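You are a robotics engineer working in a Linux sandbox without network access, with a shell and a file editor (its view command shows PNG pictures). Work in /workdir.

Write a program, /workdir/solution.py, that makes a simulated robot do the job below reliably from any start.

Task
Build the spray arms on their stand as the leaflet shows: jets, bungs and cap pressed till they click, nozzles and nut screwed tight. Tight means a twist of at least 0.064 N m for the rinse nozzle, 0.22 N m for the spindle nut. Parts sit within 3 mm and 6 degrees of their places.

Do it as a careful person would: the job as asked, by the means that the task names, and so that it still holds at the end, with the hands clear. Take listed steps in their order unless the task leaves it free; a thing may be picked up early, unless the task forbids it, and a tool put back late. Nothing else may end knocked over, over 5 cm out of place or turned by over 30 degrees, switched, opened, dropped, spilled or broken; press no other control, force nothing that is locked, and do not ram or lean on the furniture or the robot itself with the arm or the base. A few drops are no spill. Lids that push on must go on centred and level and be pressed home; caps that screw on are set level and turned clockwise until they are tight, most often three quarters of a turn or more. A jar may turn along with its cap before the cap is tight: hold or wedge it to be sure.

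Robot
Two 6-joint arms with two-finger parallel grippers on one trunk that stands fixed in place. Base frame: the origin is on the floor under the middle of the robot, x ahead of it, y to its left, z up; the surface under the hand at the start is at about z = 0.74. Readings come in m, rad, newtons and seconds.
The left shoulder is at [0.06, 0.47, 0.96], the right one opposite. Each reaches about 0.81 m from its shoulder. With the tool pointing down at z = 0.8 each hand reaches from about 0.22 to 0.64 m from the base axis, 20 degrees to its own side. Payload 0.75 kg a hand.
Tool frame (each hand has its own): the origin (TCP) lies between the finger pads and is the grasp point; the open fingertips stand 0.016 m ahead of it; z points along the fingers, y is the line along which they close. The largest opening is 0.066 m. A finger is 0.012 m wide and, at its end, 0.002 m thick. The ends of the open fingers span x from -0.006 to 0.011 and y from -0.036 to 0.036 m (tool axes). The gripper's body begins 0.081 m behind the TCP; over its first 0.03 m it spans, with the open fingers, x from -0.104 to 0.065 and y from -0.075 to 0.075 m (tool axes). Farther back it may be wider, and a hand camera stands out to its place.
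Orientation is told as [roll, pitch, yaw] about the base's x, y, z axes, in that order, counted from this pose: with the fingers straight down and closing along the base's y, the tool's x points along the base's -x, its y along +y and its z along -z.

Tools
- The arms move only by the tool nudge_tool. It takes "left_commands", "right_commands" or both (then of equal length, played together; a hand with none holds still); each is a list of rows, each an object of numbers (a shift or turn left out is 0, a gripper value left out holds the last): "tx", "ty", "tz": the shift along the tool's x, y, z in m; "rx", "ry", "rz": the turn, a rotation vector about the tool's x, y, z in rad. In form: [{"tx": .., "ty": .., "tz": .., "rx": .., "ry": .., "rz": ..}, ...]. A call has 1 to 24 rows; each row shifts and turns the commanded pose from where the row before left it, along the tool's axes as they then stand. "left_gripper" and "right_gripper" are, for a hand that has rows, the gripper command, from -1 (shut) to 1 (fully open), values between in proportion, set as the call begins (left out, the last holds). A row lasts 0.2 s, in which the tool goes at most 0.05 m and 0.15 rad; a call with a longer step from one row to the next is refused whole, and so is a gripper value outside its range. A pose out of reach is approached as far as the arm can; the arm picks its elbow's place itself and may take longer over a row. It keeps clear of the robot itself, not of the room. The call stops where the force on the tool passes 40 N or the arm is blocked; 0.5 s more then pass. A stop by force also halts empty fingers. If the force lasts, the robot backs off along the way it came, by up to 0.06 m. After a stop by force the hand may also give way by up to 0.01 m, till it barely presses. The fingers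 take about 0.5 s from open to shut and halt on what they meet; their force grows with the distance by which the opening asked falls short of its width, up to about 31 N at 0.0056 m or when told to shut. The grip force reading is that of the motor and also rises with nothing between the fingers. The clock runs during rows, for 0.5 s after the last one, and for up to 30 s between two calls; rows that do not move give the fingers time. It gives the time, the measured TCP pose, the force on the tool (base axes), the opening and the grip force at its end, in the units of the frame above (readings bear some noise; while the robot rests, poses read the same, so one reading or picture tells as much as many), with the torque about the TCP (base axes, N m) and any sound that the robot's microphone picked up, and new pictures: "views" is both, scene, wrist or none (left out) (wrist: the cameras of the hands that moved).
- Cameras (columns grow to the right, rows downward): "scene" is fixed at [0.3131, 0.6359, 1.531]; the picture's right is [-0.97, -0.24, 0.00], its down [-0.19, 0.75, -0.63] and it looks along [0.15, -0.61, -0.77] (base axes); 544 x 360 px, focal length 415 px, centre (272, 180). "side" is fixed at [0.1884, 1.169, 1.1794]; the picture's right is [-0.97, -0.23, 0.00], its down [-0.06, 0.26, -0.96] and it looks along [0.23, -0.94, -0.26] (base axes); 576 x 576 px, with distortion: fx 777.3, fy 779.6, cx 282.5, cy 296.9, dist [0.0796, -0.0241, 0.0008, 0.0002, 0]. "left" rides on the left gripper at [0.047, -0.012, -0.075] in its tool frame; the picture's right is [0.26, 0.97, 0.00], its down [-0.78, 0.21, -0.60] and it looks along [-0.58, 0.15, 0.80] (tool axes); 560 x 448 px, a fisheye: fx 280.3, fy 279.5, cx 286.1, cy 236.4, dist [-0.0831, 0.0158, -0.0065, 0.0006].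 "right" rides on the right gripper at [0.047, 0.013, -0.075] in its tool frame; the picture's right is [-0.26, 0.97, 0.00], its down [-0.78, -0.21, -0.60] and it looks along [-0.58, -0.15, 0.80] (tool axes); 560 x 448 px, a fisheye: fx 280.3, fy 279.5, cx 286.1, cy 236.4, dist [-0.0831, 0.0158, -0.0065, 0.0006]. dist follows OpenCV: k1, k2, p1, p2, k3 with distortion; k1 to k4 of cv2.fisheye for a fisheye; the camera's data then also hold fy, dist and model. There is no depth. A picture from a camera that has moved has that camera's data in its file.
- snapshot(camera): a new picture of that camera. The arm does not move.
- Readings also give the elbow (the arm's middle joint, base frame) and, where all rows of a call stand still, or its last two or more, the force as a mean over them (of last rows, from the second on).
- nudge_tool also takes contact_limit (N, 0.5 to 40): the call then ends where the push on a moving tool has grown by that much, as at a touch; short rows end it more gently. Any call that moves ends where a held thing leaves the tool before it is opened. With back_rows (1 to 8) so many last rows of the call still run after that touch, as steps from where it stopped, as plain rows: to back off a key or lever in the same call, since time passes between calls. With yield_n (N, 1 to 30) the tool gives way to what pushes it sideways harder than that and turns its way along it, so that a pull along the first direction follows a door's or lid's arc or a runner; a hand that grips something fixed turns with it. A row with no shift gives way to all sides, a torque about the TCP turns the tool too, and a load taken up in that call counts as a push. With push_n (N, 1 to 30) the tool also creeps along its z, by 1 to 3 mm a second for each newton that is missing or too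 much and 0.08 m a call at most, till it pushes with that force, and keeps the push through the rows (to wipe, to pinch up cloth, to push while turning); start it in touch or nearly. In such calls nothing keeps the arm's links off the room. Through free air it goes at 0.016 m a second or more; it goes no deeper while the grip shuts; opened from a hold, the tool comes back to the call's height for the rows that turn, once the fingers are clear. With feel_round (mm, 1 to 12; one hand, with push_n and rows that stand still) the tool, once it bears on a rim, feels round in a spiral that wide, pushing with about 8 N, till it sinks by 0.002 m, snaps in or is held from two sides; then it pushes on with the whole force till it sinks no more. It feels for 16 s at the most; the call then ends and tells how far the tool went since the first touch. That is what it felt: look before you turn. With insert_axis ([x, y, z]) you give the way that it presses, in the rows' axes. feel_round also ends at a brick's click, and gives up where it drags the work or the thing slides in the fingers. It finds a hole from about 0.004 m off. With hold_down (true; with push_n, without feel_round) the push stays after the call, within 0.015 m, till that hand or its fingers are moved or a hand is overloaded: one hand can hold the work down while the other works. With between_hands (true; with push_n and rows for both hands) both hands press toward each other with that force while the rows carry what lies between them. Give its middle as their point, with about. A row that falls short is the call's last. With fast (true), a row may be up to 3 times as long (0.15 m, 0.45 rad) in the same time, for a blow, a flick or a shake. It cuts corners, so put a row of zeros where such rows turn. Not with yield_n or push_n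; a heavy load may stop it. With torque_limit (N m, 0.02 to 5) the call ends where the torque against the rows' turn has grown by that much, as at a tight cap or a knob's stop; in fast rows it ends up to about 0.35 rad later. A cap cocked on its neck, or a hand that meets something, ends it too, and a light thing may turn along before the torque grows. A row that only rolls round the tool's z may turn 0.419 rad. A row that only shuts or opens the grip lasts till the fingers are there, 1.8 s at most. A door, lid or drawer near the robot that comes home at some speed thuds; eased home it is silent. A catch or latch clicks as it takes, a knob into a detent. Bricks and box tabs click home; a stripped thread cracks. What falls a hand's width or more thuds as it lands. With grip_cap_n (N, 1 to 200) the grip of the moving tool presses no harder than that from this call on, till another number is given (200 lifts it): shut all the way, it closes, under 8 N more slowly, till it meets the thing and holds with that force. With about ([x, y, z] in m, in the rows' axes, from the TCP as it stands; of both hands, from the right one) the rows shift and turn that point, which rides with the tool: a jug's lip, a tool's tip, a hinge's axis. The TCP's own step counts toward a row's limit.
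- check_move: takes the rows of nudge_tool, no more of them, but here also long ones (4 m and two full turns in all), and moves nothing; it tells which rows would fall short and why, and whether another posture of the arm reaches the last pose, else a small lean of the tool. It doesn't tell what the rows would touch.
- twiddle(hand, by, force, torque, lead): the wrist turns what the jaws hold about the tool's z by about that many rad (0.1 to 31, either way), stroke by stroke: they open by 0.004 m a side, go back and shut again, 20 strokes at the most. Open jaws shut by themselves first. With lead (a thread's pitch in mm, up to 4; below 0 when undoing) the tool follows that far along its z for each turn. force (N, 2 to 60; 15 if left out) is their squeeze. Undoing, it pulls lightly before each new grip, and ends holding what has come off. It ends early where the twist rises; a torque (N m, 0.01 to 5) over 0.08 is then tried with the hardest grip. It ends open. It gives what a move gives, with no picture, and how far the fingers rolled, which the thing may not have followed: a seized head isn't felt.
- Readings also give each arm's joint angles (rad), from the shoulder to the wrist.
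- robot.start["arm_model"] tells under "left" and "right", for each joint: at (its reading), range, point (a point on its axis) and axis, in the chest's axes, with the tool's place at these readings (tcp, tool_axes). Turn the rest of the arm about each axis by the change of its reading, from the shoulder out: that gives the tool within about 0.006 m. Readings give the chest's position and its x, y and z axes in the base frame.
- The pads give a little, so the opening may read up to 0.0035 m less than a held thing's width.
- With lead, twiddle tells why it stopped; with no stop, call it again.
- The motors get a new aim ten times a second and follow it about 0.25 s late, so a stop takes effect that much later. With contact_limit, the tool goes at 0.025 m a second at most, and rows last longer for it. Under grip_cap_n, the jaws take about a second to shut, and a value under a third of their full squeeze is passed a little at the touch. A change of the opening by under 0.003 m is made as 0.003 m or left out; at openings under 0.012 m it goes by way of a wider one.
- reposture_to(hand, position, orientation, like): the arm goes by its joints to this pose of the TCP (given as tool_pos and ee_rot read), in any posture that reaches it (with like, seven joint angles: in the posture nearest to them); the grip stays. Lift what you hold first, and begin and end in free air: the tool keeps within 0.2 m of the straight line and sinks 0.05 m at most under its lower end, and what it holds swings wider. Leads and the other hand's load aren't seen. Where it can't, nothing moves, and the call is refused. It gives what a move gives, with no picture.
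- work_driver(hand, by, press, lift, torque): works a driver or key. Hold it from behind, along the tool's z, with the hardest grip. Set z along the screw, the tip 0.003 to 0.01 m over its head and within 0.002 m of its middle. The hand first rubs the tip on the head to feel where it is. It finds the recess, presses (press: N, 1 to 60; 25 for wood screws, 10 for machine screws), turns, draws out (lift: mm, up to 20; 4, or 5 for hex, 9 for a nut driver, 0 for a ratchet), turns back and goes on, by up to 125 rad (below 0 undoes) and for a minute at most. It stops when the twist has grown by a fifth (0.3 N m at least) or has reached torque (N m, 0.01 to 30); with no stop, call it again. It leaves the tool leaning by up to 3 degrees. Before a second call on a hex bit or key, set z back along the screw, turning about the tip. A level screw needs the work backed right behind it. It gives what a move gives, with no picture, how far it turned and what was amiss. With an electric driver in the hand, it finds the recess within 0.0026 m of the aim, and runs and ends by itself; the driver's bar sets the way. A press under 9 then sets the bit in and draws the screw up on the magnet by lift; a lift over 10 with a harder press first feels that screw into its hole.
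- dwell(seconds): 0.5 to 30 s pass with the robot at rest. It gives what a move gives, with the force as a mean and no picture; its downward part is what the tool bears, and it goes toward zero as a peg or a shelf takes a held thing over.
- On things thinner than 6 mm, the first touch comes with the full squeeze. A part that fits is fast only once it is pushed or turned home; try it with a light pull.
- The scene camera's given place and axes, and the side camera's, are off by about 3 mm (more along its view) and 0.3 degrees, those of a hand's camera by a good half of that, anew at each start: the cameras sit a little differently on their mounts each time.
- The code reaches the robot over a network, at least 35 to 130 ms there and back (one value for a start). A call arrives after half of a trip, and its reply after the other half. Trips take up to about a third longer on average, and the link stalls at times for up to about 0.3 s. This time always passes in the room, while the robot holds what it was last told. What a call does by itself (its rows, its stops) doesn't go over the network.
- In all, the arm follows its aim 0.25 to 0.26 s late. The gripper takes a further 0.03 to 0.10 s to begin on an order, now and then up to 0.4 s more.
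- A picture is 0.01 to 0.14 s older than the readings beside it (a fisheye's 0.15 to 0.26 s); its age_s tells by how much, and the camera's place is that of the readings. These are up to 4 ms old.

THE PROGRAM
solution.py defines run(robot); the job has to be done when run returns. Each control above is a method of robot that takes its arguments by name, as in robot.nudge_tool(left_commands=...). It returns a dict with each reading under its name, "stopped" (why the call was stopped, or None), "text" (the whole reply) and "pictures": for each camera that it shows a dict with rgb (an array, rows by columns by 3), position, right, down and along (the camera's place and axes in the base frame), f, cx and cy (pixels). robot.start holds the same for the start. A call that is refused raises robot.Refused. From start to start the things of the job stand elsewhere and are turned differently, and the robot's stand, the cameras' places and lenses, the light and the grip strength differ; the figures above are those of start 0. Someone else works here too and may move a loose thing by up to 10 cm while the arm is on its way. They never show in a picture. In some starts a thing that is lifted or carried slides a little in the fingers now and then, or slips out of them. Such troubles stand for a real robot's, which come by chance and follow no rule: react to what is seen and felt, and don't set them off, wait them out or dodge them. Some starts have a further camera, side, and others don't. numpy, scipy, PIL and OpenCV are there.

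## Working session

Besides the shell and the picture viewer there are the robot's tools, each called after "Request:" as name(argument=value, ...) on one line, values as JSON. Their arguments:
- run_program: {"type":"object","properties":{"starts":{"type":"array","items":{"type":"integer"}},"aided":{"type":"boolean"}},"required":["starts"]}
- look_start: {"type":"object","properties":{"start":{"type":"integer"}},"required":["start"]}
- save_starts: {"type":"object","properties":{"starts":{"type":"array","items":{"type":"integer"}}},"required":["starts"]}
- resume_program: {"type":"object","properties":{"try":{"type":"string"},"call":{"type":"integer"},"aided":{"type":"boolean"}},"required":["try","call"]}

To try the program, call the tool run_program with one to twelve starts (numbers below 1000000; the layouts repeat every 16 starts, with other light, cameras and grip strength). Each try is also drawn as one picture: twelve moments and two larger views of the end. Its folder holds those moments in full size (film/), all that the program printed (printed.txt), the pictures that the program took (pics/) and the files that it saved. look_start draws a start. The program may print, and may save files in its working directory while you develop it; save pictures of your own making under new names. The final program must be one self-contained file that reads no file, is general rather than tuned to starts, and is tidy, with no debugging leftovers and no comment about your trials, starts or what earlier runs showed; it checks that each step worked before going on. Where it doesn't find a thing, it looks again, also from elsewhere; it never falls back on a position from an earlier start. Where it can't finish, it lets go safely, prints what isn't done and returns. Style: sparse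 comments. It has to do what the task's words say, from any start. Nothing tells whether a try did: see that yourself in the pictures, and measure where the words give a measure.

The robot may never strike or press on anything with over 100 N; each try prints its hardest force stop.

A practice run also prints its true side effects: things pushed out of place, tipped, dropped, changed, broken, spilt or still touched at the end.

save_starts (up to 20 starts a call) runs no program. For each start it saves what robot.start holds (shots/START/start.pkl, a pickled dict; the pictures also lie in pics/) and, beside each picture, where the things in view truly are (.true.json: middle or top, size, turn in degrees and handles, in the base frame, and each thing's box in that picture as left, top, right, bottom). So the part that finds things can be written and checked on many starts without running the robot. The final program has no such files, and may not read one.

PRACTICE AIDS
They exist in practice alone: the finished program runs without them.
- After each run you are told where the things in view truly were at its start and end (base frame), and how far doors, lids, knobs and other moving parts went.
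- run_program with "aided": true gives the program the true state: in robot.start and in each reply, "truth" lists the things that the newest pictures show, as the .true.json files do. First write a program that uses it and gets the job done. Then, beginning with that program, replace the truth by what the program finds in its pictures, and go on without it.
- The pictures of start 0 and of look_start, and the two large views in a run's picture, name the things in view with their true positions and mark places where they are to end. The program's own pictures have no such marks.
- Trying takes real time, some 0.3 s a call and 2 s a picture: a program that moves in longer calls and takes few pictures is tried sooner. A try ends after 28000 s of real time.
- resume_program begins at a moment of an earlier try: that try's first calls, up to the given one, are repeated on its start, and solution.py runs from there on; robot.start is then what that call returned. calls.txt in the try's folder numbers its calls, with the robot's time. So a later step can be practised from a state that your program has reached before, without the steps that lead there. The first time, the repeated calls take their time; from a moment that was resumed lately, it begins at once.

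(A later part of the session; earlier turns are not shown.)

```bash
cd /workdir && cat src/k_job.py | head -430
```

```text
class Hands:
    """Moves the arms about the table, and keeps the knowledge of it up to date."""

    def __init__(self, robot):
        self.robot, self.world = robot, World()
        self.arms = [Arm(robot, side) for side in ("left", "right")]
        self.out, self.held, self.origin, self.target, self.searches = None, None, None, np.eye(4), 0

    def nearest(self, point):
        return self.arms[int(point[1] < 0)]

    def travel(self, arm, goal, opening=None, look=True):
        if self.out not in (None, arm):
            self.park()
        self.out, self.target = arm, goal
        balls = hand_balls(max(opening or 0, arm.opening), self.held)
        arm.follow(way_to(self.world, arm, goal, balls), rest=2 * look, opening=opening, look=look)
        return arm.eye() if look else None

    def park(self):
        if self.out:
            self.travel(self.out, frame((0.3, 0.36 * np.sign(self.out.chain.shoulder[1]), 0.97), DOWN), look=False)
        self.out = None

    def view(self, arm, point, offset, *how, **more):
        arm = self.out if self.held else arm
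        goal = outlook(self.world, arm, point, np.array(offset), *how, held=self.held, **more)
        return self.travel(arm, goal, None if self.held else OPEN)

    def retreat(self, arm):
        """Rises till the fingers are free to open."""
        poses = raised(arm.pose, np.arange(0.02, 0.15, 0.01)[:, None])
        free = self.world.clearance(poses, hand_balls(OPEN, self.held)) > 8 * MM
        arm.follow(arm.line(poses[free.argmax() if free.any() else -1], 0.015), learn=False)

    def table_views(self, arm):
        side, twist = np.sign(arm.chain.shoulder[1]), (-1) ** self.searches
        for x, y, turned, tilt in ((0.34, 0.07, 0.7, 0), (0.56, 0.12, 0.3, 0.3), (0.55, 0.26, -0.6, 0.2),
                                   (0.53, 0.44, 0.5, 0.1), (0.35, 0.44, -0.9, 0), (0.36, 0.25, 1.0, -0.1)):
            yield self.view(arm, np.array([x, side * y, TABLE]), EZ * 0.17, turned * side * twist, tilt, high=True)

    def stand_views(self, arm):
        for distance, turned, tilt in ((0.2, 0, 0.2), (0.15, 0.9, 0.3), (0.15, -0.9, 0.3)):
            yield self.view(arm, self.world.stand.T[:3, 3] + EZ * 0.03, EZ * distance, turned, tilt, high=True)

    def seek_stand(self, eyes, sway=1.0):
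        """Looks for the stand in the pictures, and then from above."""
        near = self.world.stand.T[:3, 3] if self.world.stand else np.array([0.5, 0, TABLE])
        more = (self.view(arm, near + shift, EZ * 0.24, turned, 0.2, high=True)
                for shift, turned in ((0, 0), (-0.08 * EX, 0.8), (0.08 * EX, -0.8))
                for arm in sorted(self.arms, key=lambda arm: arm is not self.out))
        for eye in itertools.chain(eyes, more):
            stand = self.world.find_stand(eye, sway)
            if stand:
                self.world.stand = stand
                return
        raise Trouble("the stand is not to be seen")

    def survey(self):
        """Calibrates the arms and their cameras, and finds the stand, the trays and the parts."""
        world, calibration, eyes = self.world, Calibration(self.arms), []
        for arm in self.arms:
            first = arm.eye()
            arm.sync()
            arm.follow(arm.arc(frame((0.33, 0.33 * np.sign(arm.chain.shoulder[1]), 0.97), DOWN)), rest=2,
                       opening=30 * MM, look=True)
            fit_mount(arm, [first, arm.eye()])
        scene = self.robot.start["pictures"]["scene"]
        world.stand = world.find_stand(Eye(scene, camera_pose(scene)))
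        if not world.stand:
            self.seek_stand([], 6.0)
        calibration.add_mark(world.stand, 8 * MM)
        for arm in self.arms:
            seen = []
            for eye in itertools.chain(self.stand_views(arm), self.table_views(arm)):
                share = calibration.sight(eye, world.stand, 0.55)
                stand = 0 < share < 0.4 and world.find_stand(eye, 1.0 if calibration.knows(arm) else 6.0)
                if stand:
                    world.stand = stand
                    calibration.add_mark(stand, 15 * MM)
                    share = calibration.sight(eye, stand, 0.55)
                eyes.append(eye)
                seen += [(eye, world.stand)] * int(share > 0.55)
                calibration.solve(eyes)
            if not calibration.knows(arm):
                raise Trouble(f"the {arm.side} hand's camera doesn't see the stand")
            arm.gain = colour_gain(seen)
        self.park()
        world.find_trays(eyes)
        for mark in world.trays:
            calibration.add_mark(mark, 4 * MM)
            for eye in eyes:
                calibration.sight(eye, mark, 0.5)
        calibration.solve(eyes)
        world.map_table(eyes)
        world.find_parts(eyes)

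    def search(self):
        """Looks the whole table over again, from other sides than the last time."""
        world = self.world
        self.searches += 1
        world.phantoms = world.phantoms if self.searches % 3 else []
        eyes = [eye for arm in sorted(self.arms, key=lambda arm: arm is not self.out)
                for eye in itertools.chain(self.stand_views(arm), self.table_views(arm))]
        self.locate(eyes[9], 6 * MM)
        world.find_trays(eyes)
        world.find_parts(eyes)

    def inspect(self, part):
        point = part.middle
        arm = self.nearest(point)
        distance = 0.17 if part.kind.length else 0.09
        self.world.find_again([self.view(arm, point, EZ * distance, turned) for turned in (-0.7, 0.7)], part)

    def locate(self, eye, shift=2 * MM, without=None):
        """The fit of the stand in the picture; None if it had to be sought elsewhere."""
        covers = [(self.held.kind.shape, inv(eye.arm.mount) @ self.held.T)] if self.held else []
        if without and without.filled:
            covers.append((without.kind.shape, inv(eye.T) @ self.world.seated(without).T))
        for shift in (shift, shift + 8 * MM):
            fit = self.world.fit_stand(eye, self.world.stand.T, shift, 1.0, covers, without)
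            if fit.share > 0.55 and fit.count > 40:
                self.world.stand = Thing(STAND, fit.T)
                return fit
        self.seek_stand([])

    def approach(self, arm, pose, opening=None):
        """Goes to the pose, which is given on the stand, and returns the stand's fit as seen from there."""
        local = inv(self.world.stand.T) @ pose
        for _ in range(3):
            goal = self.world.stand.T @ local
            if arm.chain.slack(arm.joints(goal)) < 0.01:
                break
            eye = self.travel(arm, goal, opening)
            if self.held:
                self.check_held(eye)
            fit = self.locate(eye)
            if fit and norm(gap(self.world.stand.T @ local, goal)[:3]) < 8 * MM:
                return fit
        raise Trouble("the stand is not where it was")

    def check_held(self, eye):
        """Measures how the part lies in the fingers."""
        kind, camera = self.held.kind, inv(eye.arm.mount)
        part = inv(frame(PAD)) @ self.held.T

        def fitted(spread):
            fit = Fit([Sight(eye, kind.shape, lambda x: camera @ moved(frame(PAD), x) @ part)], spread).search().refine()
            return fit.share, moved(frame(PAD), fit.x) @ part

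        share, T = fitted((2 * MM, 0.7 * MM, 2 * MM, 0.015, 0.06, 0.015))
        if share < 0.7:
            share, T = max((share + 0.08, T), fitted((5 * MM, 0.7 * MM, 5 * MM, 0.04, 0.3, 0.04)), key=lambda f: f[0])
        if share < 0.38:
            raise Trouble(f"the {kind.name} is not in the fingers as it should be")
        self.held = Thing(kind, T)

    def pick(self, arm, station, grip):
        """Takes up the part, unless it turns out to lie otherwise than was thought."""
        world, part = self.world, station.thing
        kind, choice = part.kind, station.choice[self.arms.index(arm), grip]
        width, above = span(kind, grip), raised(station.tools[choice], HOVER)
        wide = [min(width + more, OPEN) for more in (3 * PLAY, 2 * PLAY)]
        wide = [w for w in wide if world.clearance(above[None], hand_balls(w), part)[0] > 4 * MM] + [width + PLAY]
        eye = self.travel(arm, above, wide[0])
        if part.bottom < TABLE + 20 * MM:
            world.shade(eye)
        lean = (0.02, 0.02, 0.02) if kind.length else (0.05, 0.05, 0.08 if part.lying else 0.001)
        fit = fit_in([eye], kind, part.T, (2 * MM, 2 * MM, MM) + lean, 1200)
        seen = Thing(kind, fit.T).rested()
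        if fit.share < (0.45 if part.trust == 2 else 0.62) or fit.count < 15:
            part.trust = 0
            return False
        tool = grasps(seen)[0][choice]
        arm.settle(tool, PAD, (MM, 1.2 * MM), opening=width + PLAY)
        world.loose.remove(part)
        self.held, self.origin = Thing(kind, inv(arm.pose) @ seen.T), seen
        self.held.T[1, 3] -= self.held.middle[1]
        arm.grip(width - kind.squeeze)
        if not self.holding(arm) or not -4.5 * MM < arm.opening - width < 3 * MM:
            raise Trouble(f"the fingers missed the {kind.name}")
        arm.weight = kind.weight
        arm.follow(arm.line(raised(arm.pose, 30 * MM), 0.008), rest=2, learn=False, look=True)
        self.check_held(arm.eye())
        return True

    def holding(self, arm):
        kind = self.held.kind
        return arm.opening > span(kind, grip_of(self.held.T[:3, 2])) - kind.squeeze + 1.2 * MM

    def release(self, arm):
        arm.grip(min(max(arm.opening, 5 * MM) + PLAY + 1.5 * MM, OPEN))
        self.held, arm.weight = None, 0.0
        self.retreat(arm)

    def set_down(self, arm, stations):
        """Puts the held part on the station that suits the grip best."""
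        k, grip = self.arms.index(arm), grip_of(self.held.T[:3, 2])
        station = min(stations, key=lambda s: s.toll[k, grip], default=None)
        if not station or station.toll[k, grip] == np.inf:
            return False
        tool, kind = station.tools[station.way_in[k, grip]].copy(), self.held.kind
        self.check_held(self.travel(arm, raised(tool, 25 * MM)))
        part = Thing(kind, tool @ self.held.T)
        tool[:2, 3] += (station.thing.middle - part.middle)[:2]
        tool[2, 3] += max(station.thing.bottom - part.bottom, -1.5 * MM)
        arm.settle(tool, PAD, (3 * MM, 1.5 * MM), 2)
        self.world.loose.append(Thing(kind, station.thing.T, 0))
        self.release(arm)
        return True

    def recover(self):
        """Frees the hand after a mishap."""
        arm, world = self.out, self.world
        if not arm:
            return
        arm.sync()
        if self.held and self.holding(arm):
            self.retreat(arm)
            kind = self.held.kind
            stations = [Station(world, self.arms, self.origin)] if kind.length else stopovers(world, self.arms, kind)
            if self.set_down(arm, stations):
                return
            self.travel(arm, raised(self.origin.T @ inv(self.held.T), 2 * MM), look=False)
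        if self.held:
            part = Thing(self.held.kind, arm.pose @ self.held.T, 0)
            part.T[2, 3] += world.floor(part.middle) - part.bottom
            world.loose.append(part)
        self.release(arm)


class Job(Hands):
    """Builds the spray arms."""

    first_heading = 0.0

    def haul(self):
        """Draws the stand into good reach."""
        world = self.world
        for _ in range(4):
            plan = best_haul(world, self.arms, self.first_heading)
            if not plan:
                return
            arm, first, last = plan
            local, shift = inv(world.stand.T) @ first, apply(last, PAD) - apply(first, PAD)
            tool = self.approach(arm, raised(first, 45 * MM), 32 * MM).frames[None] @ local
            arm.settle(tool, PAD, (2 * MM, 2 * MM), 2)
            arm.grip(0)
            if arm.opening > 7 * MM:
                with contextlib.suppress(Trouble):
                    self.pull(arm, shift, turn_of(last[:3, :3] @ first[:3, :3].T))
            moved_to = arm.pose @ inv(tool) @ world.stand.T
            world.stand = Thing(STAND, flat(*moved_to[:2, 3], TABLE, heading(moved_to[:3, 0])))
            arm.grip(30 * MM)
            self.retreat(arm)
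            self.locate(self.view(arm, world.stand.T[:3, 3], EZ * 0.16, high=True), 8 * MM)

    def pull(self, arm, shift, turned):
        end, R, force = apply(arm.pose, PAD) + shift, arm.pose[:3, :3], 9.0
        for _ in range(24):
            here = apply(arm.pose, PAD)
            left, way = (end - here) @ unit(shift), unit((end - here) * (1, 1, 0))
            if left < 8 * MM:
                break
            step = min(0.6 * left, 18 * MM)
            share = np.clip(1 - (left - step) / norm(shift), 0, 1)
            q = arm.line(tool_at(end - way * (left - step), turn(turned * share) @ R, PAD))[-1]
            lead = q + arm.give(q, way * force + EZ * 7, PAD) - arm.q
            lead *= min(1, 0.072 / norm(arm.chain.jacobian(q)[:3] @ lead))
            arm.lead_to(arm.q + arm.lead(q) + lead, (0.3, 0.6, 1))
            force = np.clip(force + 150 * (0.8 * step - (apply(arm.pose, PAD) - here) @ way), 3, 18)
        arm.follow([arm.q] * 2, learn=False)

    def place(self, arm, goal):
        """Puts the held part in its hole or on the spindle."""
        world, kind = self.world, goal.kind
        for attempt in range(4):
            yaws = np.arange(2) * np.pi if kind.length else YAWS
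            tools = world.pose(goal) @ frame(R=spin(2, yaws)) @ inv(self.held.T)
            cost = ease(world, arm, tools, kind.width + PLAY, lift=goal.entry + 12 * MM)
            if cost.min() == np.inf:
                raise Trouble(f"the {kind.name} can't be brought to its place in this grip")
            cost += 0.05 * np.abs(arm.joints(tools) - arm.q).max(1)
            fit = self.approach(arm, raised(tools[cost.argmin()], goal.entry + 12 * MM))
            arm.sounds = ""
            if self.insert(arm, goal, fit.frames[goal.carrier] @ goal.local, attempt > 1):
                goal.filled, goal.proud, goal.wound, self.held = True, kind.loose, 0.0, None
                if kind.click:
                    self.press(arm, goal, PAD)
                self.release(arm)
                return self.examine(arm, goal)
            world.mishaps.append(self.target)
        raise Trouble(f"the {kind.name} would not go on")

    def insert(self, arm, goal, seat, feel):
        """Lowers the part to its seat, pecking round if it meets the rim, and tells whether it got there."""
        kind, tip, part = goal.kind, self.held.T[:3, 3], arm.pose @ self.held.T
        R = turn_between(part[:3, 2], seat[:3, 2]) @ part[:3, :3]
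        if kind.length:
            R = spin(2, wrap(heading(seat[:3, 0]) - heading(R[:, 0]), np.pi)) @ R

        def tool(height, offset=(0, 0)):
            return frame(apply(seat, (*offset, height)), R) @ inv(self.held.T)

        def now():
            return apply(inv(seat) @ arm.pose, tip)

        def lower(height, passed, feel):
            if now()[2] > height + 3 * MM:
                arm.follow(arm.line(tool(height), 0.008), learn=False)
            if feel and now()[2] > passed:
                arm.feel_down()
            return now()[2] < passed

        misses, inside = [], goal.entry - 2.5 * MM
        while now()[2] > inside and len(misses) < 4:
            arm.settle(tool(goal.entry + 4 * MM, next_aim(misses)), tip, (0.7 * MM if goal.carrier else MM, 1.5 * MM), 3)
            arm.sink(tip, now()[2] - max(goal.entry - 8 * MM, kind.loose - 2 * MM))
            misses.append(now()[:2])
            if feel and now()[2] > inside:
                arm.feel_down()
                break
        step = -1.0 if goal.carrier else SPINDLE_STEP - goal.local[2, 3]
        if (now()[2] < inside and (step < 3 * MM or lower(max(step - 8 * MM, -2 * MM), step - 2.5 * MM, True))
                and lower(kind.loose - 2 * MM, kind.loose + 3 * MM, feel) and norm(now()[:2]) < 4 * MM):
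            return True
        arm.follow(arm.line(tool(goal.entry + 12 * MM), 0.008), learn=False)
        return False

    def press(self, arm, goal, point):
        rest = arm.aim
        try:
            for share in (0.65, 0.95, 1.2, 1.45, 1.7):
                if "snap" not in arm.sounds:
                    arm.lead_to(rest + arm.give(arm.q, -EZ * share * goal.kind.click, point), (0.5, 1, 1))
        finally:
            goal.done = "snap" in arm.sounds
            goal.proud *= not goal.done
        arm.lead_to(rest, (0.7, 1))

    def press_again(self, goal):
        """Presses on the part's top with the fingers shut."""
        world, kind = self.world, goal.kind
        yaw, tilt = grid(YAWS, TILTS)
        tips = np.c_[3.4 + 5 * np.clip(tilt / 0.15, -1, 1), 0 * tilt, 0 * tilt + 15.7] * MM
        tools = tool_at(apply(world.pose(goal), EZ * (kind.height + 4 * MM)), attitude(yaw, tilt), tips)
        costs = np.array([ease(world, arm, tools, 0) for arm in self.arms])
        k, best = np.unravel_index(costs.argmin(), costs.shape)
        if costs[k, best] == np.inf:
            raise Trouble(f"no hand can press the {kind.name}")
        arm, tip = self.arms[k], tips[best]
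        seat = self.approach(arm, raised(tools[best], 25 * MM), 30 * MM).frames[goal.carrier] @ goal.local
        top = apply(seat, EZ * (kind.height + max(goal.proud, kind.loose) + 4 * MM))
        arm.grip(0)
        arm.settle(tool_at(top, tools[best][:3, :3], tip), tip, (0.8 * MM, 1.5 * MM))
        arm.sounds = ""
        arm.sink(tip, 6 * MM + goal.proud)
        self.press(arm, goal, tip)
        self.retreat(arm)
        goal.tries += 1
        self.examine(arm, goal)

    def screw(self, goal):
        """Turns the part clockwise, stroke by stroke, down its thread and on while the fingers slip on it."""
        kind, part = goal.kind, self.world.seated(goal)
        arm, tilt, first, last = best_stroke(self.world, self.arms, part, self.out)
        yaws = np.linspace(first, last, int((first - last) / (0.26 - 0.12 * abs(tilt))) + 2)
        height = (pad_points(part, np.array([tilt]))[0] - part.T[:3, 3])[2]
        opening, spare = kind.width + 1.4 * PLAY, 1.2 * kind.pitch + 0.3 * MM
        above = tool_at(apply(part.T, EZ * (height + 25 * MM)), attitude(first, tilt), PAD)
        seat = self.approach(arm, above, opening).frames[goal.carrier] @ goal.local
        left, slips, at = max(goal.proud, kind.loose - goal.wound) + spare, 0, 0
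        for _ in range(16):
            point = apply(seat, EZ * (height + max(left - spare, 0)))
            tools = tool_at(point, attitude(yaws, tilt), PAD)
            path = list(np.unwrap(arm.joints(tools), axis=0))
            if at:
                arm.follow(path[at - 1::-1], rest=1, fast=True)
            arm.settle(tools[0], PAD, (1.5 * MM, 1.8 * MM), 3)
            arm.grip(kind.width - kind.squeeze)
            if not -4 * MM < arm.opening - kind.width < 2 * MM:
                raise Trouble(f"the fingers missed the {kind.name}")
            at, hard = 0, False
            while at < len(path) - 1 and not hard and (left > spare or at < 6):
                piece = path[at + 1:at + (4 if slips else 7)]
                arm.follow(piece, rest=1, learn=False, fast=True, push=2.5)
                wound = len(piece) * (yaws[0] - yaws[1]) * kind.pitch / (2 * np.pi)
                at, left, goal.wound = at + len(piece), left - wound, goal.wound + wound
                hard = arm.twist() > 0.33
            slips = slips + 1 if hard else 0
            arm.grip(opening)
            if left < 0 or (slips > 2 and kind is NUT and left < spare + kind.pitch):
                goal.done, goal.tries = True, goal.tries + 1
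                break
        goal.proud = max(left - spare, 0)
        self.retreat(arm)
        self.examine(arm, goal)

    def behold(self, arm, goal):
        """The pose, counted from its seat, of the part as seen from the side; None if there is no such part."""
        kind, point, found = goal.kind, self.world.seated(goal).middle, [(0.0, None)]
        facing = wrap(heading(-arm.pose[:3, 0]) - heading(point - arm.chain.shoulder))
        for turned in (facing, facing + 1.3, facing - 1.3):
            eye = self.view(arm, point, np.array([-0.06, 0, 0.04]) * (1.5 if kind.length else 1), turned, 0.1)
            stand = self.locate(eye, without=goal)
            for doubt, shift, lean in ((0, 0.4 * MM, 0.02), (0.12, 2 * MM, 0.01 if kind.length else 0.2)) * bool(stand):
                seat = inv(eye.T) @ stand.frames[goal.carrier] @ goal.local
                start = frame(EZ * ((goal.proud if goal.filled else kind.loose) + shift))
                sight = Sight(eye, kind.shape, lambda x: seat @ moved(start, x), lambda x: stand.covers)
                fit = Fit([sight], (shift, shift, 2 * MM + shift, lean, lean, 0.015)).search().refine()
                found.append((fit.share * (fit.count > 25) - doubt, moved(start, fit.x)))
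                if found[-1][0] > 0.62:
                    return found[-1][1]
        share, T = max(found, key=lambda fit: fit[0])
        return T if share > 0.5 else None

    def examine(self, arm, goal):
        """Checks that the part is in its place, and how high it sits."""
        world, kind, T = self.world, goal.kind, self.behold(arm, goal)
        expected = goal.filled
        goal.filled = T is not None and norm(T[:2, 3]) < 2.5 * MM and T[2, 3] < kind.loose + (5 if kind.click else 3.5) * MM
        goal.proud = max(T[2, 3], 0) if goal.filled else 0.0
        if kind.click:
            goal.done = goal.proud < (2.5 * MM if goal.done else 0.6 * kind.loose * (goal.tries > 1))
        elif kind.tight:
            goal.done = goal.done and goal.proud < min(0.5 + 0.5 * goal.tries, 2) * MM
        goal.done = goal.filled and (goal.done or not (kind.click or kind.tight))
        if goal.done:
            goal.proud = 0.0
        elif not goal.filled and T is not None:
```

```bash
cd /workdir && sed -n 430,500p src/k_job.py; cat src/j_plan.py
```

```text
        elif not goal.filled and T is not None:
            world.loose.append(Thing(kind, world.pose(goal) @ T, 2))
        elif not goal.filled and expected:
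            world.loose.append(Thing(kind, world.pose(goal), 0))

    def advance(self, step):
        """Does the next thing that this step of the leaflet needs."""
        world, kind = self.world, step[0].kind
        if self.held:
            return self.recover()
        for goal in step:
            if goal.filled and not goal.done:
                return self.screw(goal) if kind.tight else self.press_again(goal)
        parts, vacant = [part for part in world.loose if part.kind is kind], [goal for goal in step if not goal.filled]
        for part in parts:
            if not part.trust:
                return self.inspect(part)
        move = next_move(world, self.arms, parts, vacant) if parts else None
        if not move:
            self.search()
            for goal in vacant * all(part.kind is not kind or not part.trust for part in world.loose):
                self.examine(self.nearest(world.pose(goal)[:3, 3]), goal)
            return None
        arm, station, grip, where = move
        if not self.pick(arm, station, grip):
            return None
        if isinstance(where, Goal):
            return self.place(arm, where)
        if not self.set_down(arm, [where]):
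            raise Trouble(f"the {kind.name} can't be set down in this grip")

    def attempt(self, action, *arguments):
        """Runs the action, and frees the hand if it goes wrong."""
        for k, act in enumerate([lambda: action(*arguments)] + [self.recover] * 3):
            try:
                act()
                return k == 0
            except (Trouble, self.robot.Refused) as trouble:
                print(trouble)
                self.world.mishaps.append(self.target)
        return False

    def build(self):
        if not any(self.attempt(self.survey) for _ in range(2)):
            return
        self.first_heading = heading(self.world.stand.T[:3, 0])
        any(self.attempt(self.haul) for _ in range(3))
        for step in self.world.steps:
            self.searches, self.world.mishaps = 0, []
            for _ in range(16 + 8 * len(step)):
                if self.searches < 5 and not all(goal.done for goal in step):
                    self.attempt(self.advance, step)
            if not all(goal.done for goal in step):
                return


def run(robot):
    job = Job(robot)
    job.build()
    job.attempt(job.park)
    undone = [goal.kind.name for goal in job.world.goals if not goal.done]
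    print("Not done: " + ", ".join(undone) if undone else "The spray arms are built.")
PAD = np.array([3.4, 0, 12.2]) * MM
OPEN, PLAY, HOVER = 66 * MM, 8 * MM, 35 * MM
YAWS, TILTS = np.arange(-180, 180, 10) * DEG, np.arange(-60, 61, 5) * DEG
PITCHES = 72
REGRIP = 3.0


def ease(world, arm, T, opening, without=None, lift=HOVER):
    """What speaks against each of the tool poses: its lean, and a lack of room or of reach."""
    q = arm.joints(T)
    slack = np.minimum(arm.chain.slack(q), arm.chain.slack(arm.joints(raised(T, lift))))
    cost, able = np.full(len(T), np.inf), slack > 0.04
    room = world.clearance(T[able], hand_balls(opening), without) / (1.5 * MM)
    cost[able] = (np.where(room > -1, 3 * np.exp(-np.maximum(room, -1)), np.inf) + 0.03 / slack[able]
                  + 2 * np.arccos(np.clip(-T[able, 2, 2], -1, 1)) ** 2 + 0.02 * q[able, 5] ** 2 + 1.5 * world.dislike(T[able]))
    return cost


def way_to(world, arm, goal, balls):
    """Joint positions that lead up, across and down to the pose, no higher than is needed."""
    ways = []
    for level in np.arange(min(arm.pose[2, 3], goal[2, 3]), 1.06, 0.02):
        up, over = (raised(T, max(level - T[2, 3], 0)) for T in (arm.pose, goal))
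        rise = arm.line(up, 0.035) if level > arm.pose[2, 3] + MM else []
        across = arm.arc(over, start=(rise or [arm.q])[-1])
        poses = np.array([arm.pose_at(q) for q in np.linspace((rise or [arm.q])[-1], across[-1], 2 * len(across) + 2)])
        room = world.clearance(poses, balls).min() - 0.6 * MM * len(across)
        ways.append((room, rise + across + (arm.line(goal, 0.025, across[-1]) if level > goal[2, 3] + MM else [])))
        if room > 9 * MM:
            break
    return max(ways, key=lambda way: way[0])[1] if ways else arm.arc(goal)


def outlook(world, arm, point, offset, turned=0.0, tilt=0.1, high=False, held=None):
    """A free tool pose in which the point lies about at the offset, turned so far from facing away from the shoulder."""
    yaw, lean, scale = grid(np.arange(-3, 3.1, 0.1), np.arange(-0.5, 0.9, 0.05), (1, 1.3, 1.7, 2.3))
    R = attitude(heading(point - arm.chain.shoulder) + turned + yaw, lean)
    T = tool_at(point, R, np.outer(scale, offset))
    able = (arm.chain.slack(arm.joints(T)) > 0.12) & (((T[:, 2, 3] > 0.885) & (T[:, 0, 3] < 0.55)) | (not high))
    T = T[able][np.argsort((yaw ** 2 + 4 * (lean - tilt) ** 2 + 3 * (scale - 1) + 2 * world.dislike(T))[able])]
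    for first in range(0, len(T), 200):
        some = T[first:first + 200]
        free = some[world.clearance(some, hand_balls(OPEN, held)) > 12 * MM]
        if len(free):
            return free[0]
    raise Trouble("there is no place to look from")


def grip_of(axis):
    """Numbers the ways of holding a part, by its axis in the tool's frame. The last two hold it by its ends."""
    pitch = np.round(np.arctan2(-axis[..., 0], -axis[..., 2]) * PITCHES / (2 * np.pi)).astype(int) % PITCHES
    return np.where(np.abs(axis[..., 1]) > 0.7, PITCHES + (axis[..., 1] > 0), pitch)


def span(kind, grip):
    return kind.height if grip >= PITCHES else kind.width


def pad_points(thing, tilt):
    """Where the pads take hold of the thing, with the fingertips clear of what it rests on."""
    point = np.tile(apply(thing.T, EZ * thing.kind.hold), (len(tilt), 1))
    support = thing.bottom + thing.kind.stem * (thing.T[2, 2] > 0.6)
    point[:, 2] = np.maximum(point[:, 2], support + (1.8 + 3.5 * np.cos(tilt) + 5 * np.abs(np.sin(tilt))) * MM)
    return point


def grasps(thing):
    """The tool poses that can hold the thing, and their grips' numbers."""
    if thing.lying:
        yaws = heading(thing.T[:3, 2]) + np.arange(4) * np.pi / 2
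    else:
        yaws = heading(thing.T[:3, 0]) + np.arange(2) * np.pi if thing.kind.length else YAWS
    yaw, tilt = grid(yaws, TILTS)
    R = turn_between(thing.level_axis, thing.T[:3, 2]) @ attitude(yaw, tilt)
    grips, point = grip_of(thing.T[:3, 2] @ R), pad_points(thing, tilt)
    point[grips >= PITCHES, :2] = thing.middle[:2]
    return tool_at(point, R, PAD), grips


class Station:
    """A pose in which a part rests, with each arm's best grasp of it there for each grip."""

    def __init__(self, world, arms, thing, lift=HOVER):
        self.thing, (self.tools, grips) = thing, grasps(thing)
        self.cost, self.choice = np.full((2, PITCHES + 2), np.inf), np.zeros((2, PITCHES + 2), int)
        for k, arm in enumerate(arms):
            cost = np.full(len(grips), np.inf)
            for some in filter(np.any, (grips < PITCHES, grips >= PITCHES)):
                cost[some] = ease(world, arm, self.tools[some], span(thing.kind, grips[some][0]) + PLAY, thing, lift)
            order = np.argsort(-cost)
            self.cost[k, grips[order]], self.choice[k, grips[order]] = cost[order], order
        self.toll, self.way_in = self.cost.copy(), self.choice.copy()
        # a part may be laid down a little aslant
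        for shift in (-3, -2, -1, 1, 2, 3) * bool(thing.lying):
            near = np.r_[np.roll(np.arange(PITCHES), shift), PITCHES, PITCHES + 1]
            better = self.cost[:, near] + 0.1 * shift ** 2 < self.toll
            self.toll[better] = self.cost[:, near][better] + 0.1 * shift ** 2
            self.way_in[better] = self.choice[:, near][better]


def legs(starts, ends):
    """The cost of taking a part from each station to each other, and the number of the best arm and grip for that."""
    total = np.array([s.cost.ravel() for s in starts])[:, None] + np.array([s.toll.ravel() for s in ends])
    return total.min(2), total.argmin(2)


def stopovers(world, arms, kind):
    """Stations on free spots, where a round part can be set down to be taken anew."""
    P = sheet(np.arange(0.24, 0.62, 0.008), np.arange(-0.5, 0.5, 0.008), TABLE).reshape(-1, 3)
    P[:, 2], columns = world.floor(P), world.columns()
    apart = beside(columns, P)
    room = np.where(columns[:, 4] > 50 * MM, np.abs(apart), apart).min(1)
    room = np.minimum(room, world.lookup(world.inland, P) - 20 * MM) - kind.width / 2
    worth = 5 * np.minimum(room, 35 * MM) - 10 * (room < 10 * MM) + 0.04 * (P[:, 2] > TABLE)
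    stations = []
    for x, y in ((0.38, 0.38), (0.4, 0.24), (0.3, 0.1), (0.3, -0.1), (0.4, -0.24), (0.38, -0.38)):
        k = (worth - np.hypot(P[:, 0] - x, P[:, 1] - y)).argmax()
        for R, height in postures(kind):
            if R[2, 2] > -0.5 and worth[k] > 0:
                stations.append(Station(world, arms, Thing(kind, frame(P[k] + EZ * height, R) @ inv(kind.middle), 0)))
                stations[-1].toll += 1.5 * (kind.stem > 0 and R[2, 2] > 0.5) + 20 * max(35 * MM - room[k], 0)
    return stations


def next_move(world, arms, parts, goals):
    """The arm, the part's station, the grip, and the goal or else the stopover to which to take it."""
    kind = goals[0].kind
    starts = [Station(world, arms, part) for part in parts]
    ends = [Station(world, arms, Thing(kind, world.pose(goal)), goal.entry + 12 * MM) for goal in goals]
    cost, how = legs(starts, ends)
    via = np.full(cost.shape, -1)
    if not kind.length and cost[linear_sum_assignment(np.minimum(cost, 99))].max() > REGRIP + 2:
        stops = stopovers(world, arms, kind)
        if stops:
            onward, between, (there, first) = legs(stops, ends)[0], legs(stops, stops)[0], legs(starts, stops)
            for _ in range(2):
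                onward = np.minimum(onward, (between[:, :, None] + REGRIP + onward).min(1))
            total = there[:, :, None] + REGRIP + onward
            via = np.where(total.min(1) < cost, total.argmin(1), -1)
            cost, how = np.minimum(cost, total.min(1)), np.where(via < 0, how, np.take_along_axis(first, via, 1))
    pair = min(zip(*linear_sum_assignment(np.minimum(cost, 99))), key=lambda pair: cost[pair])
    if cost[pair] == np.inf:
        return None
    k, grip = divmod(how[pair], PITCHES + 2)
    return arms[k], starts[pair[0]], grip, goals[pair[1]] if via[pair] < 0 else stops[via[pair]]


def next_aim(misses):
    """The likeliest offset of a hole from where it was seen, given the offsets at which it is not."""
    P = np.stack(grid(*[np.linspace(-3, 3, 25) * MM] * 2), 1)
    cost = (norm(P, axis=1) / (1.8 * MM)) ** 2 + sum(3 * np.exp(-(norm(P - m, axis=1) / (1.5 * MM)) ** 2) for m in misses)
    return P[cost.argmin()]


def best_stroke(world, arms, thing, at_hand):
    """The arm, the tool's tilt, and the first and last heading of the stroke that turns the thing best."""
    options = []
    for arm in arms:
        for tilt in TILTS[np.abs(TILTS) < 0.9]:
            T = tool_at(pad_points(thing, np.array([tilt])), attitude(YAWS, tilt), PAD)
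            q = arm.joints(T)
            good = (ease(world, arm, T, thing.kind.width + 1.4 * PLAY) < 2 * tilt ** 2 + 1.3) & (q[:, 4] > 0.4)
            linked = np.tile(good & np.roll(good, -1) & (np.abs(np.roll(q, -1, 0) - q).max(1) < 0.45), 2)
            for run, in ndimage.find_objects(ndimage.label(linked)[0]):
                length = (run.stop - run.start) * 10 * DEG
                low = YAWS[run.start % len(YAWS)]
                options.append(((1 + 3 / length) * (1 + 2 * tilt ** 2) - 0.2 * (arm is at_hand), arm, tilt, low + length, low))
    if not options:
        raise Trouble(f"no hand can turn the {thing.kind.name}")
    return min(options, key=lambda option: option[0])[1:]


def strain(world, arms, S):
    """How far the tools would have to lean to build on the stand, at each of its poses S."""
    total = 0
    for goal in world.goals:
        kind, T = goal.kind, S @ inv(world.stand.T) @ world.pose(goal)
        parts = [part.middle for part in world.loose if part.kind is kind] or [world.stand.middle]
        offs = [(T[..., :3, 3] - arm.chain.shoulder) * (1, 1, 0) for arm in arms]
        leans = np.maximum(norm(offs, axis=-1) - 0.565, 0) / 0.21
        if kind.length:
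            leans = leans / np.maximum(np.abs((unit(np.array(offs)) * T[..., :3, 0]).sum(-1)), 0.25)
        lean = leans[int(np.mean(parts, 0)[1] < 0)]
        total = total + np.minimum(lean ** 2 + 20 * np.maximum(lean - 0.62, 0) ** 2, 1.5 + 3 * leans.min(0) ** 2)
        total = total + 3 * (kind.pitch > 0) * leans.min(0) ** 2 + 2 * ramp(T[..., 0, 3], 0.29, 0.19) ** 2
        total = total + 0.15 * ramp(world.lookup(world.inland, T[..., 3]), 0.01, -0.02)
    return total


def stand_room(world, S):
    """For poses of the stand: the plate's least gap to the things around, and to the loose parts alone."""
    side = np.linspace(-1, 1, 9)[:-1]
    rim = np.vstack([np.c_[side, np.ones(8), 0 * side] @ spin(2, k * np.pi / 2) for k in range(4)]) * STAND.width / 2
    P = np.float32(rim @ S[..., :3, :3].swapaxes(-1, -2) + S[..., None, :3, 3])
    room = np.minimum(world.lookup(world.inland, P) + 20 * MM, world.lookup(world.leeway, P)).min(-1)
    parts = np.ones(S.shape[:-2])
    for thing in world.trays + world.loose:
        if beside(world.stand.columns()[:1], thing.middle)[0] > 0:
            apart = beside(thing.columns()[:1], P).min((-2, -1))
            room = np.minimum(room, apart)
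            parts = parts if thing in world.trays else np.minimum(parts, apart)
    return room, parts


def best_haul(world, arms, first_heading):
    """The arm, and the first and last tool pose of the pull on a cradle that helps most; None if none helps."""
    def worth(S):
        room, parts = stand_room(world, S)
        return room, strain(world, arms, S) + 30 * np.maximum(35 * MM - parts, 0)

    start, options = world.stand.T, []
    room, now = worth(start)
    shifts = np.stack(grid(np.arange(-0.18, 0.07, 0.012), np.arange(-0.12, 0.121, 0.012), [0]), 1)
    for k in range(4):
        handle = along(k * np.pi / 2) * 89.25 * MM + EZ * (55 if k % 2 else 22) * MM
        yaws, poses = np.full(len(shifts), heading(start[:3, 0])), []
        for share in np.arange(1, 7) / 6:
            # the stand trails its handle
            yaws = yaws + np.cross(spin(2, yaws) @ handle, shifts / 6)[:, 2] / 0.0275
            poses.append(tool_at(apply(start, handle) + shifts * share, spin(2, yaws), handle))
        rooms, costs = worth(np.array(poses))
        free = (rooms.min(0) > min(room - 2 * MM, 8 * MM)) & (rooms[-1] > min(room, 8 * MM))
        free &= np.abs(wrap(yaws - first_heading, np.pi)) < 24 * DEG
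        cost = np.where(free, costs[-1] + 2 * norm(shifts, axis=1) + 1.5 * np.abs(yaws - heading(start[:3, 0])), np.inf)
        grasp = tool_at(handle, attitude(*grid((k + np.array([-1, 1])) * np.pi / 2, TILTS[5:-5])), PAD)
        for arm in arms:
            first = ease(world, arm, start @ grasp, 30 * MM)
            last = poses[-1][:, None] @ grasp
            q = arm.joints(last)
            able = (arm.chain.slack(q) > 0.08) & (np.abs(q - arm.joints(start @ grasp)).max(-1) < 1.5)
            total = np.where(able, cost[:, None] + 0.3 * first, np.inf)
            i, j = np.unravel_index(total.argmin(), total.shape)
            options.append((total[i, j], arm, start @ grasp[j], last[i, j]))
    best = min(options, key=lambda option: option[0])
    return best[1:] if best[0] < now - 0.25 else None
```

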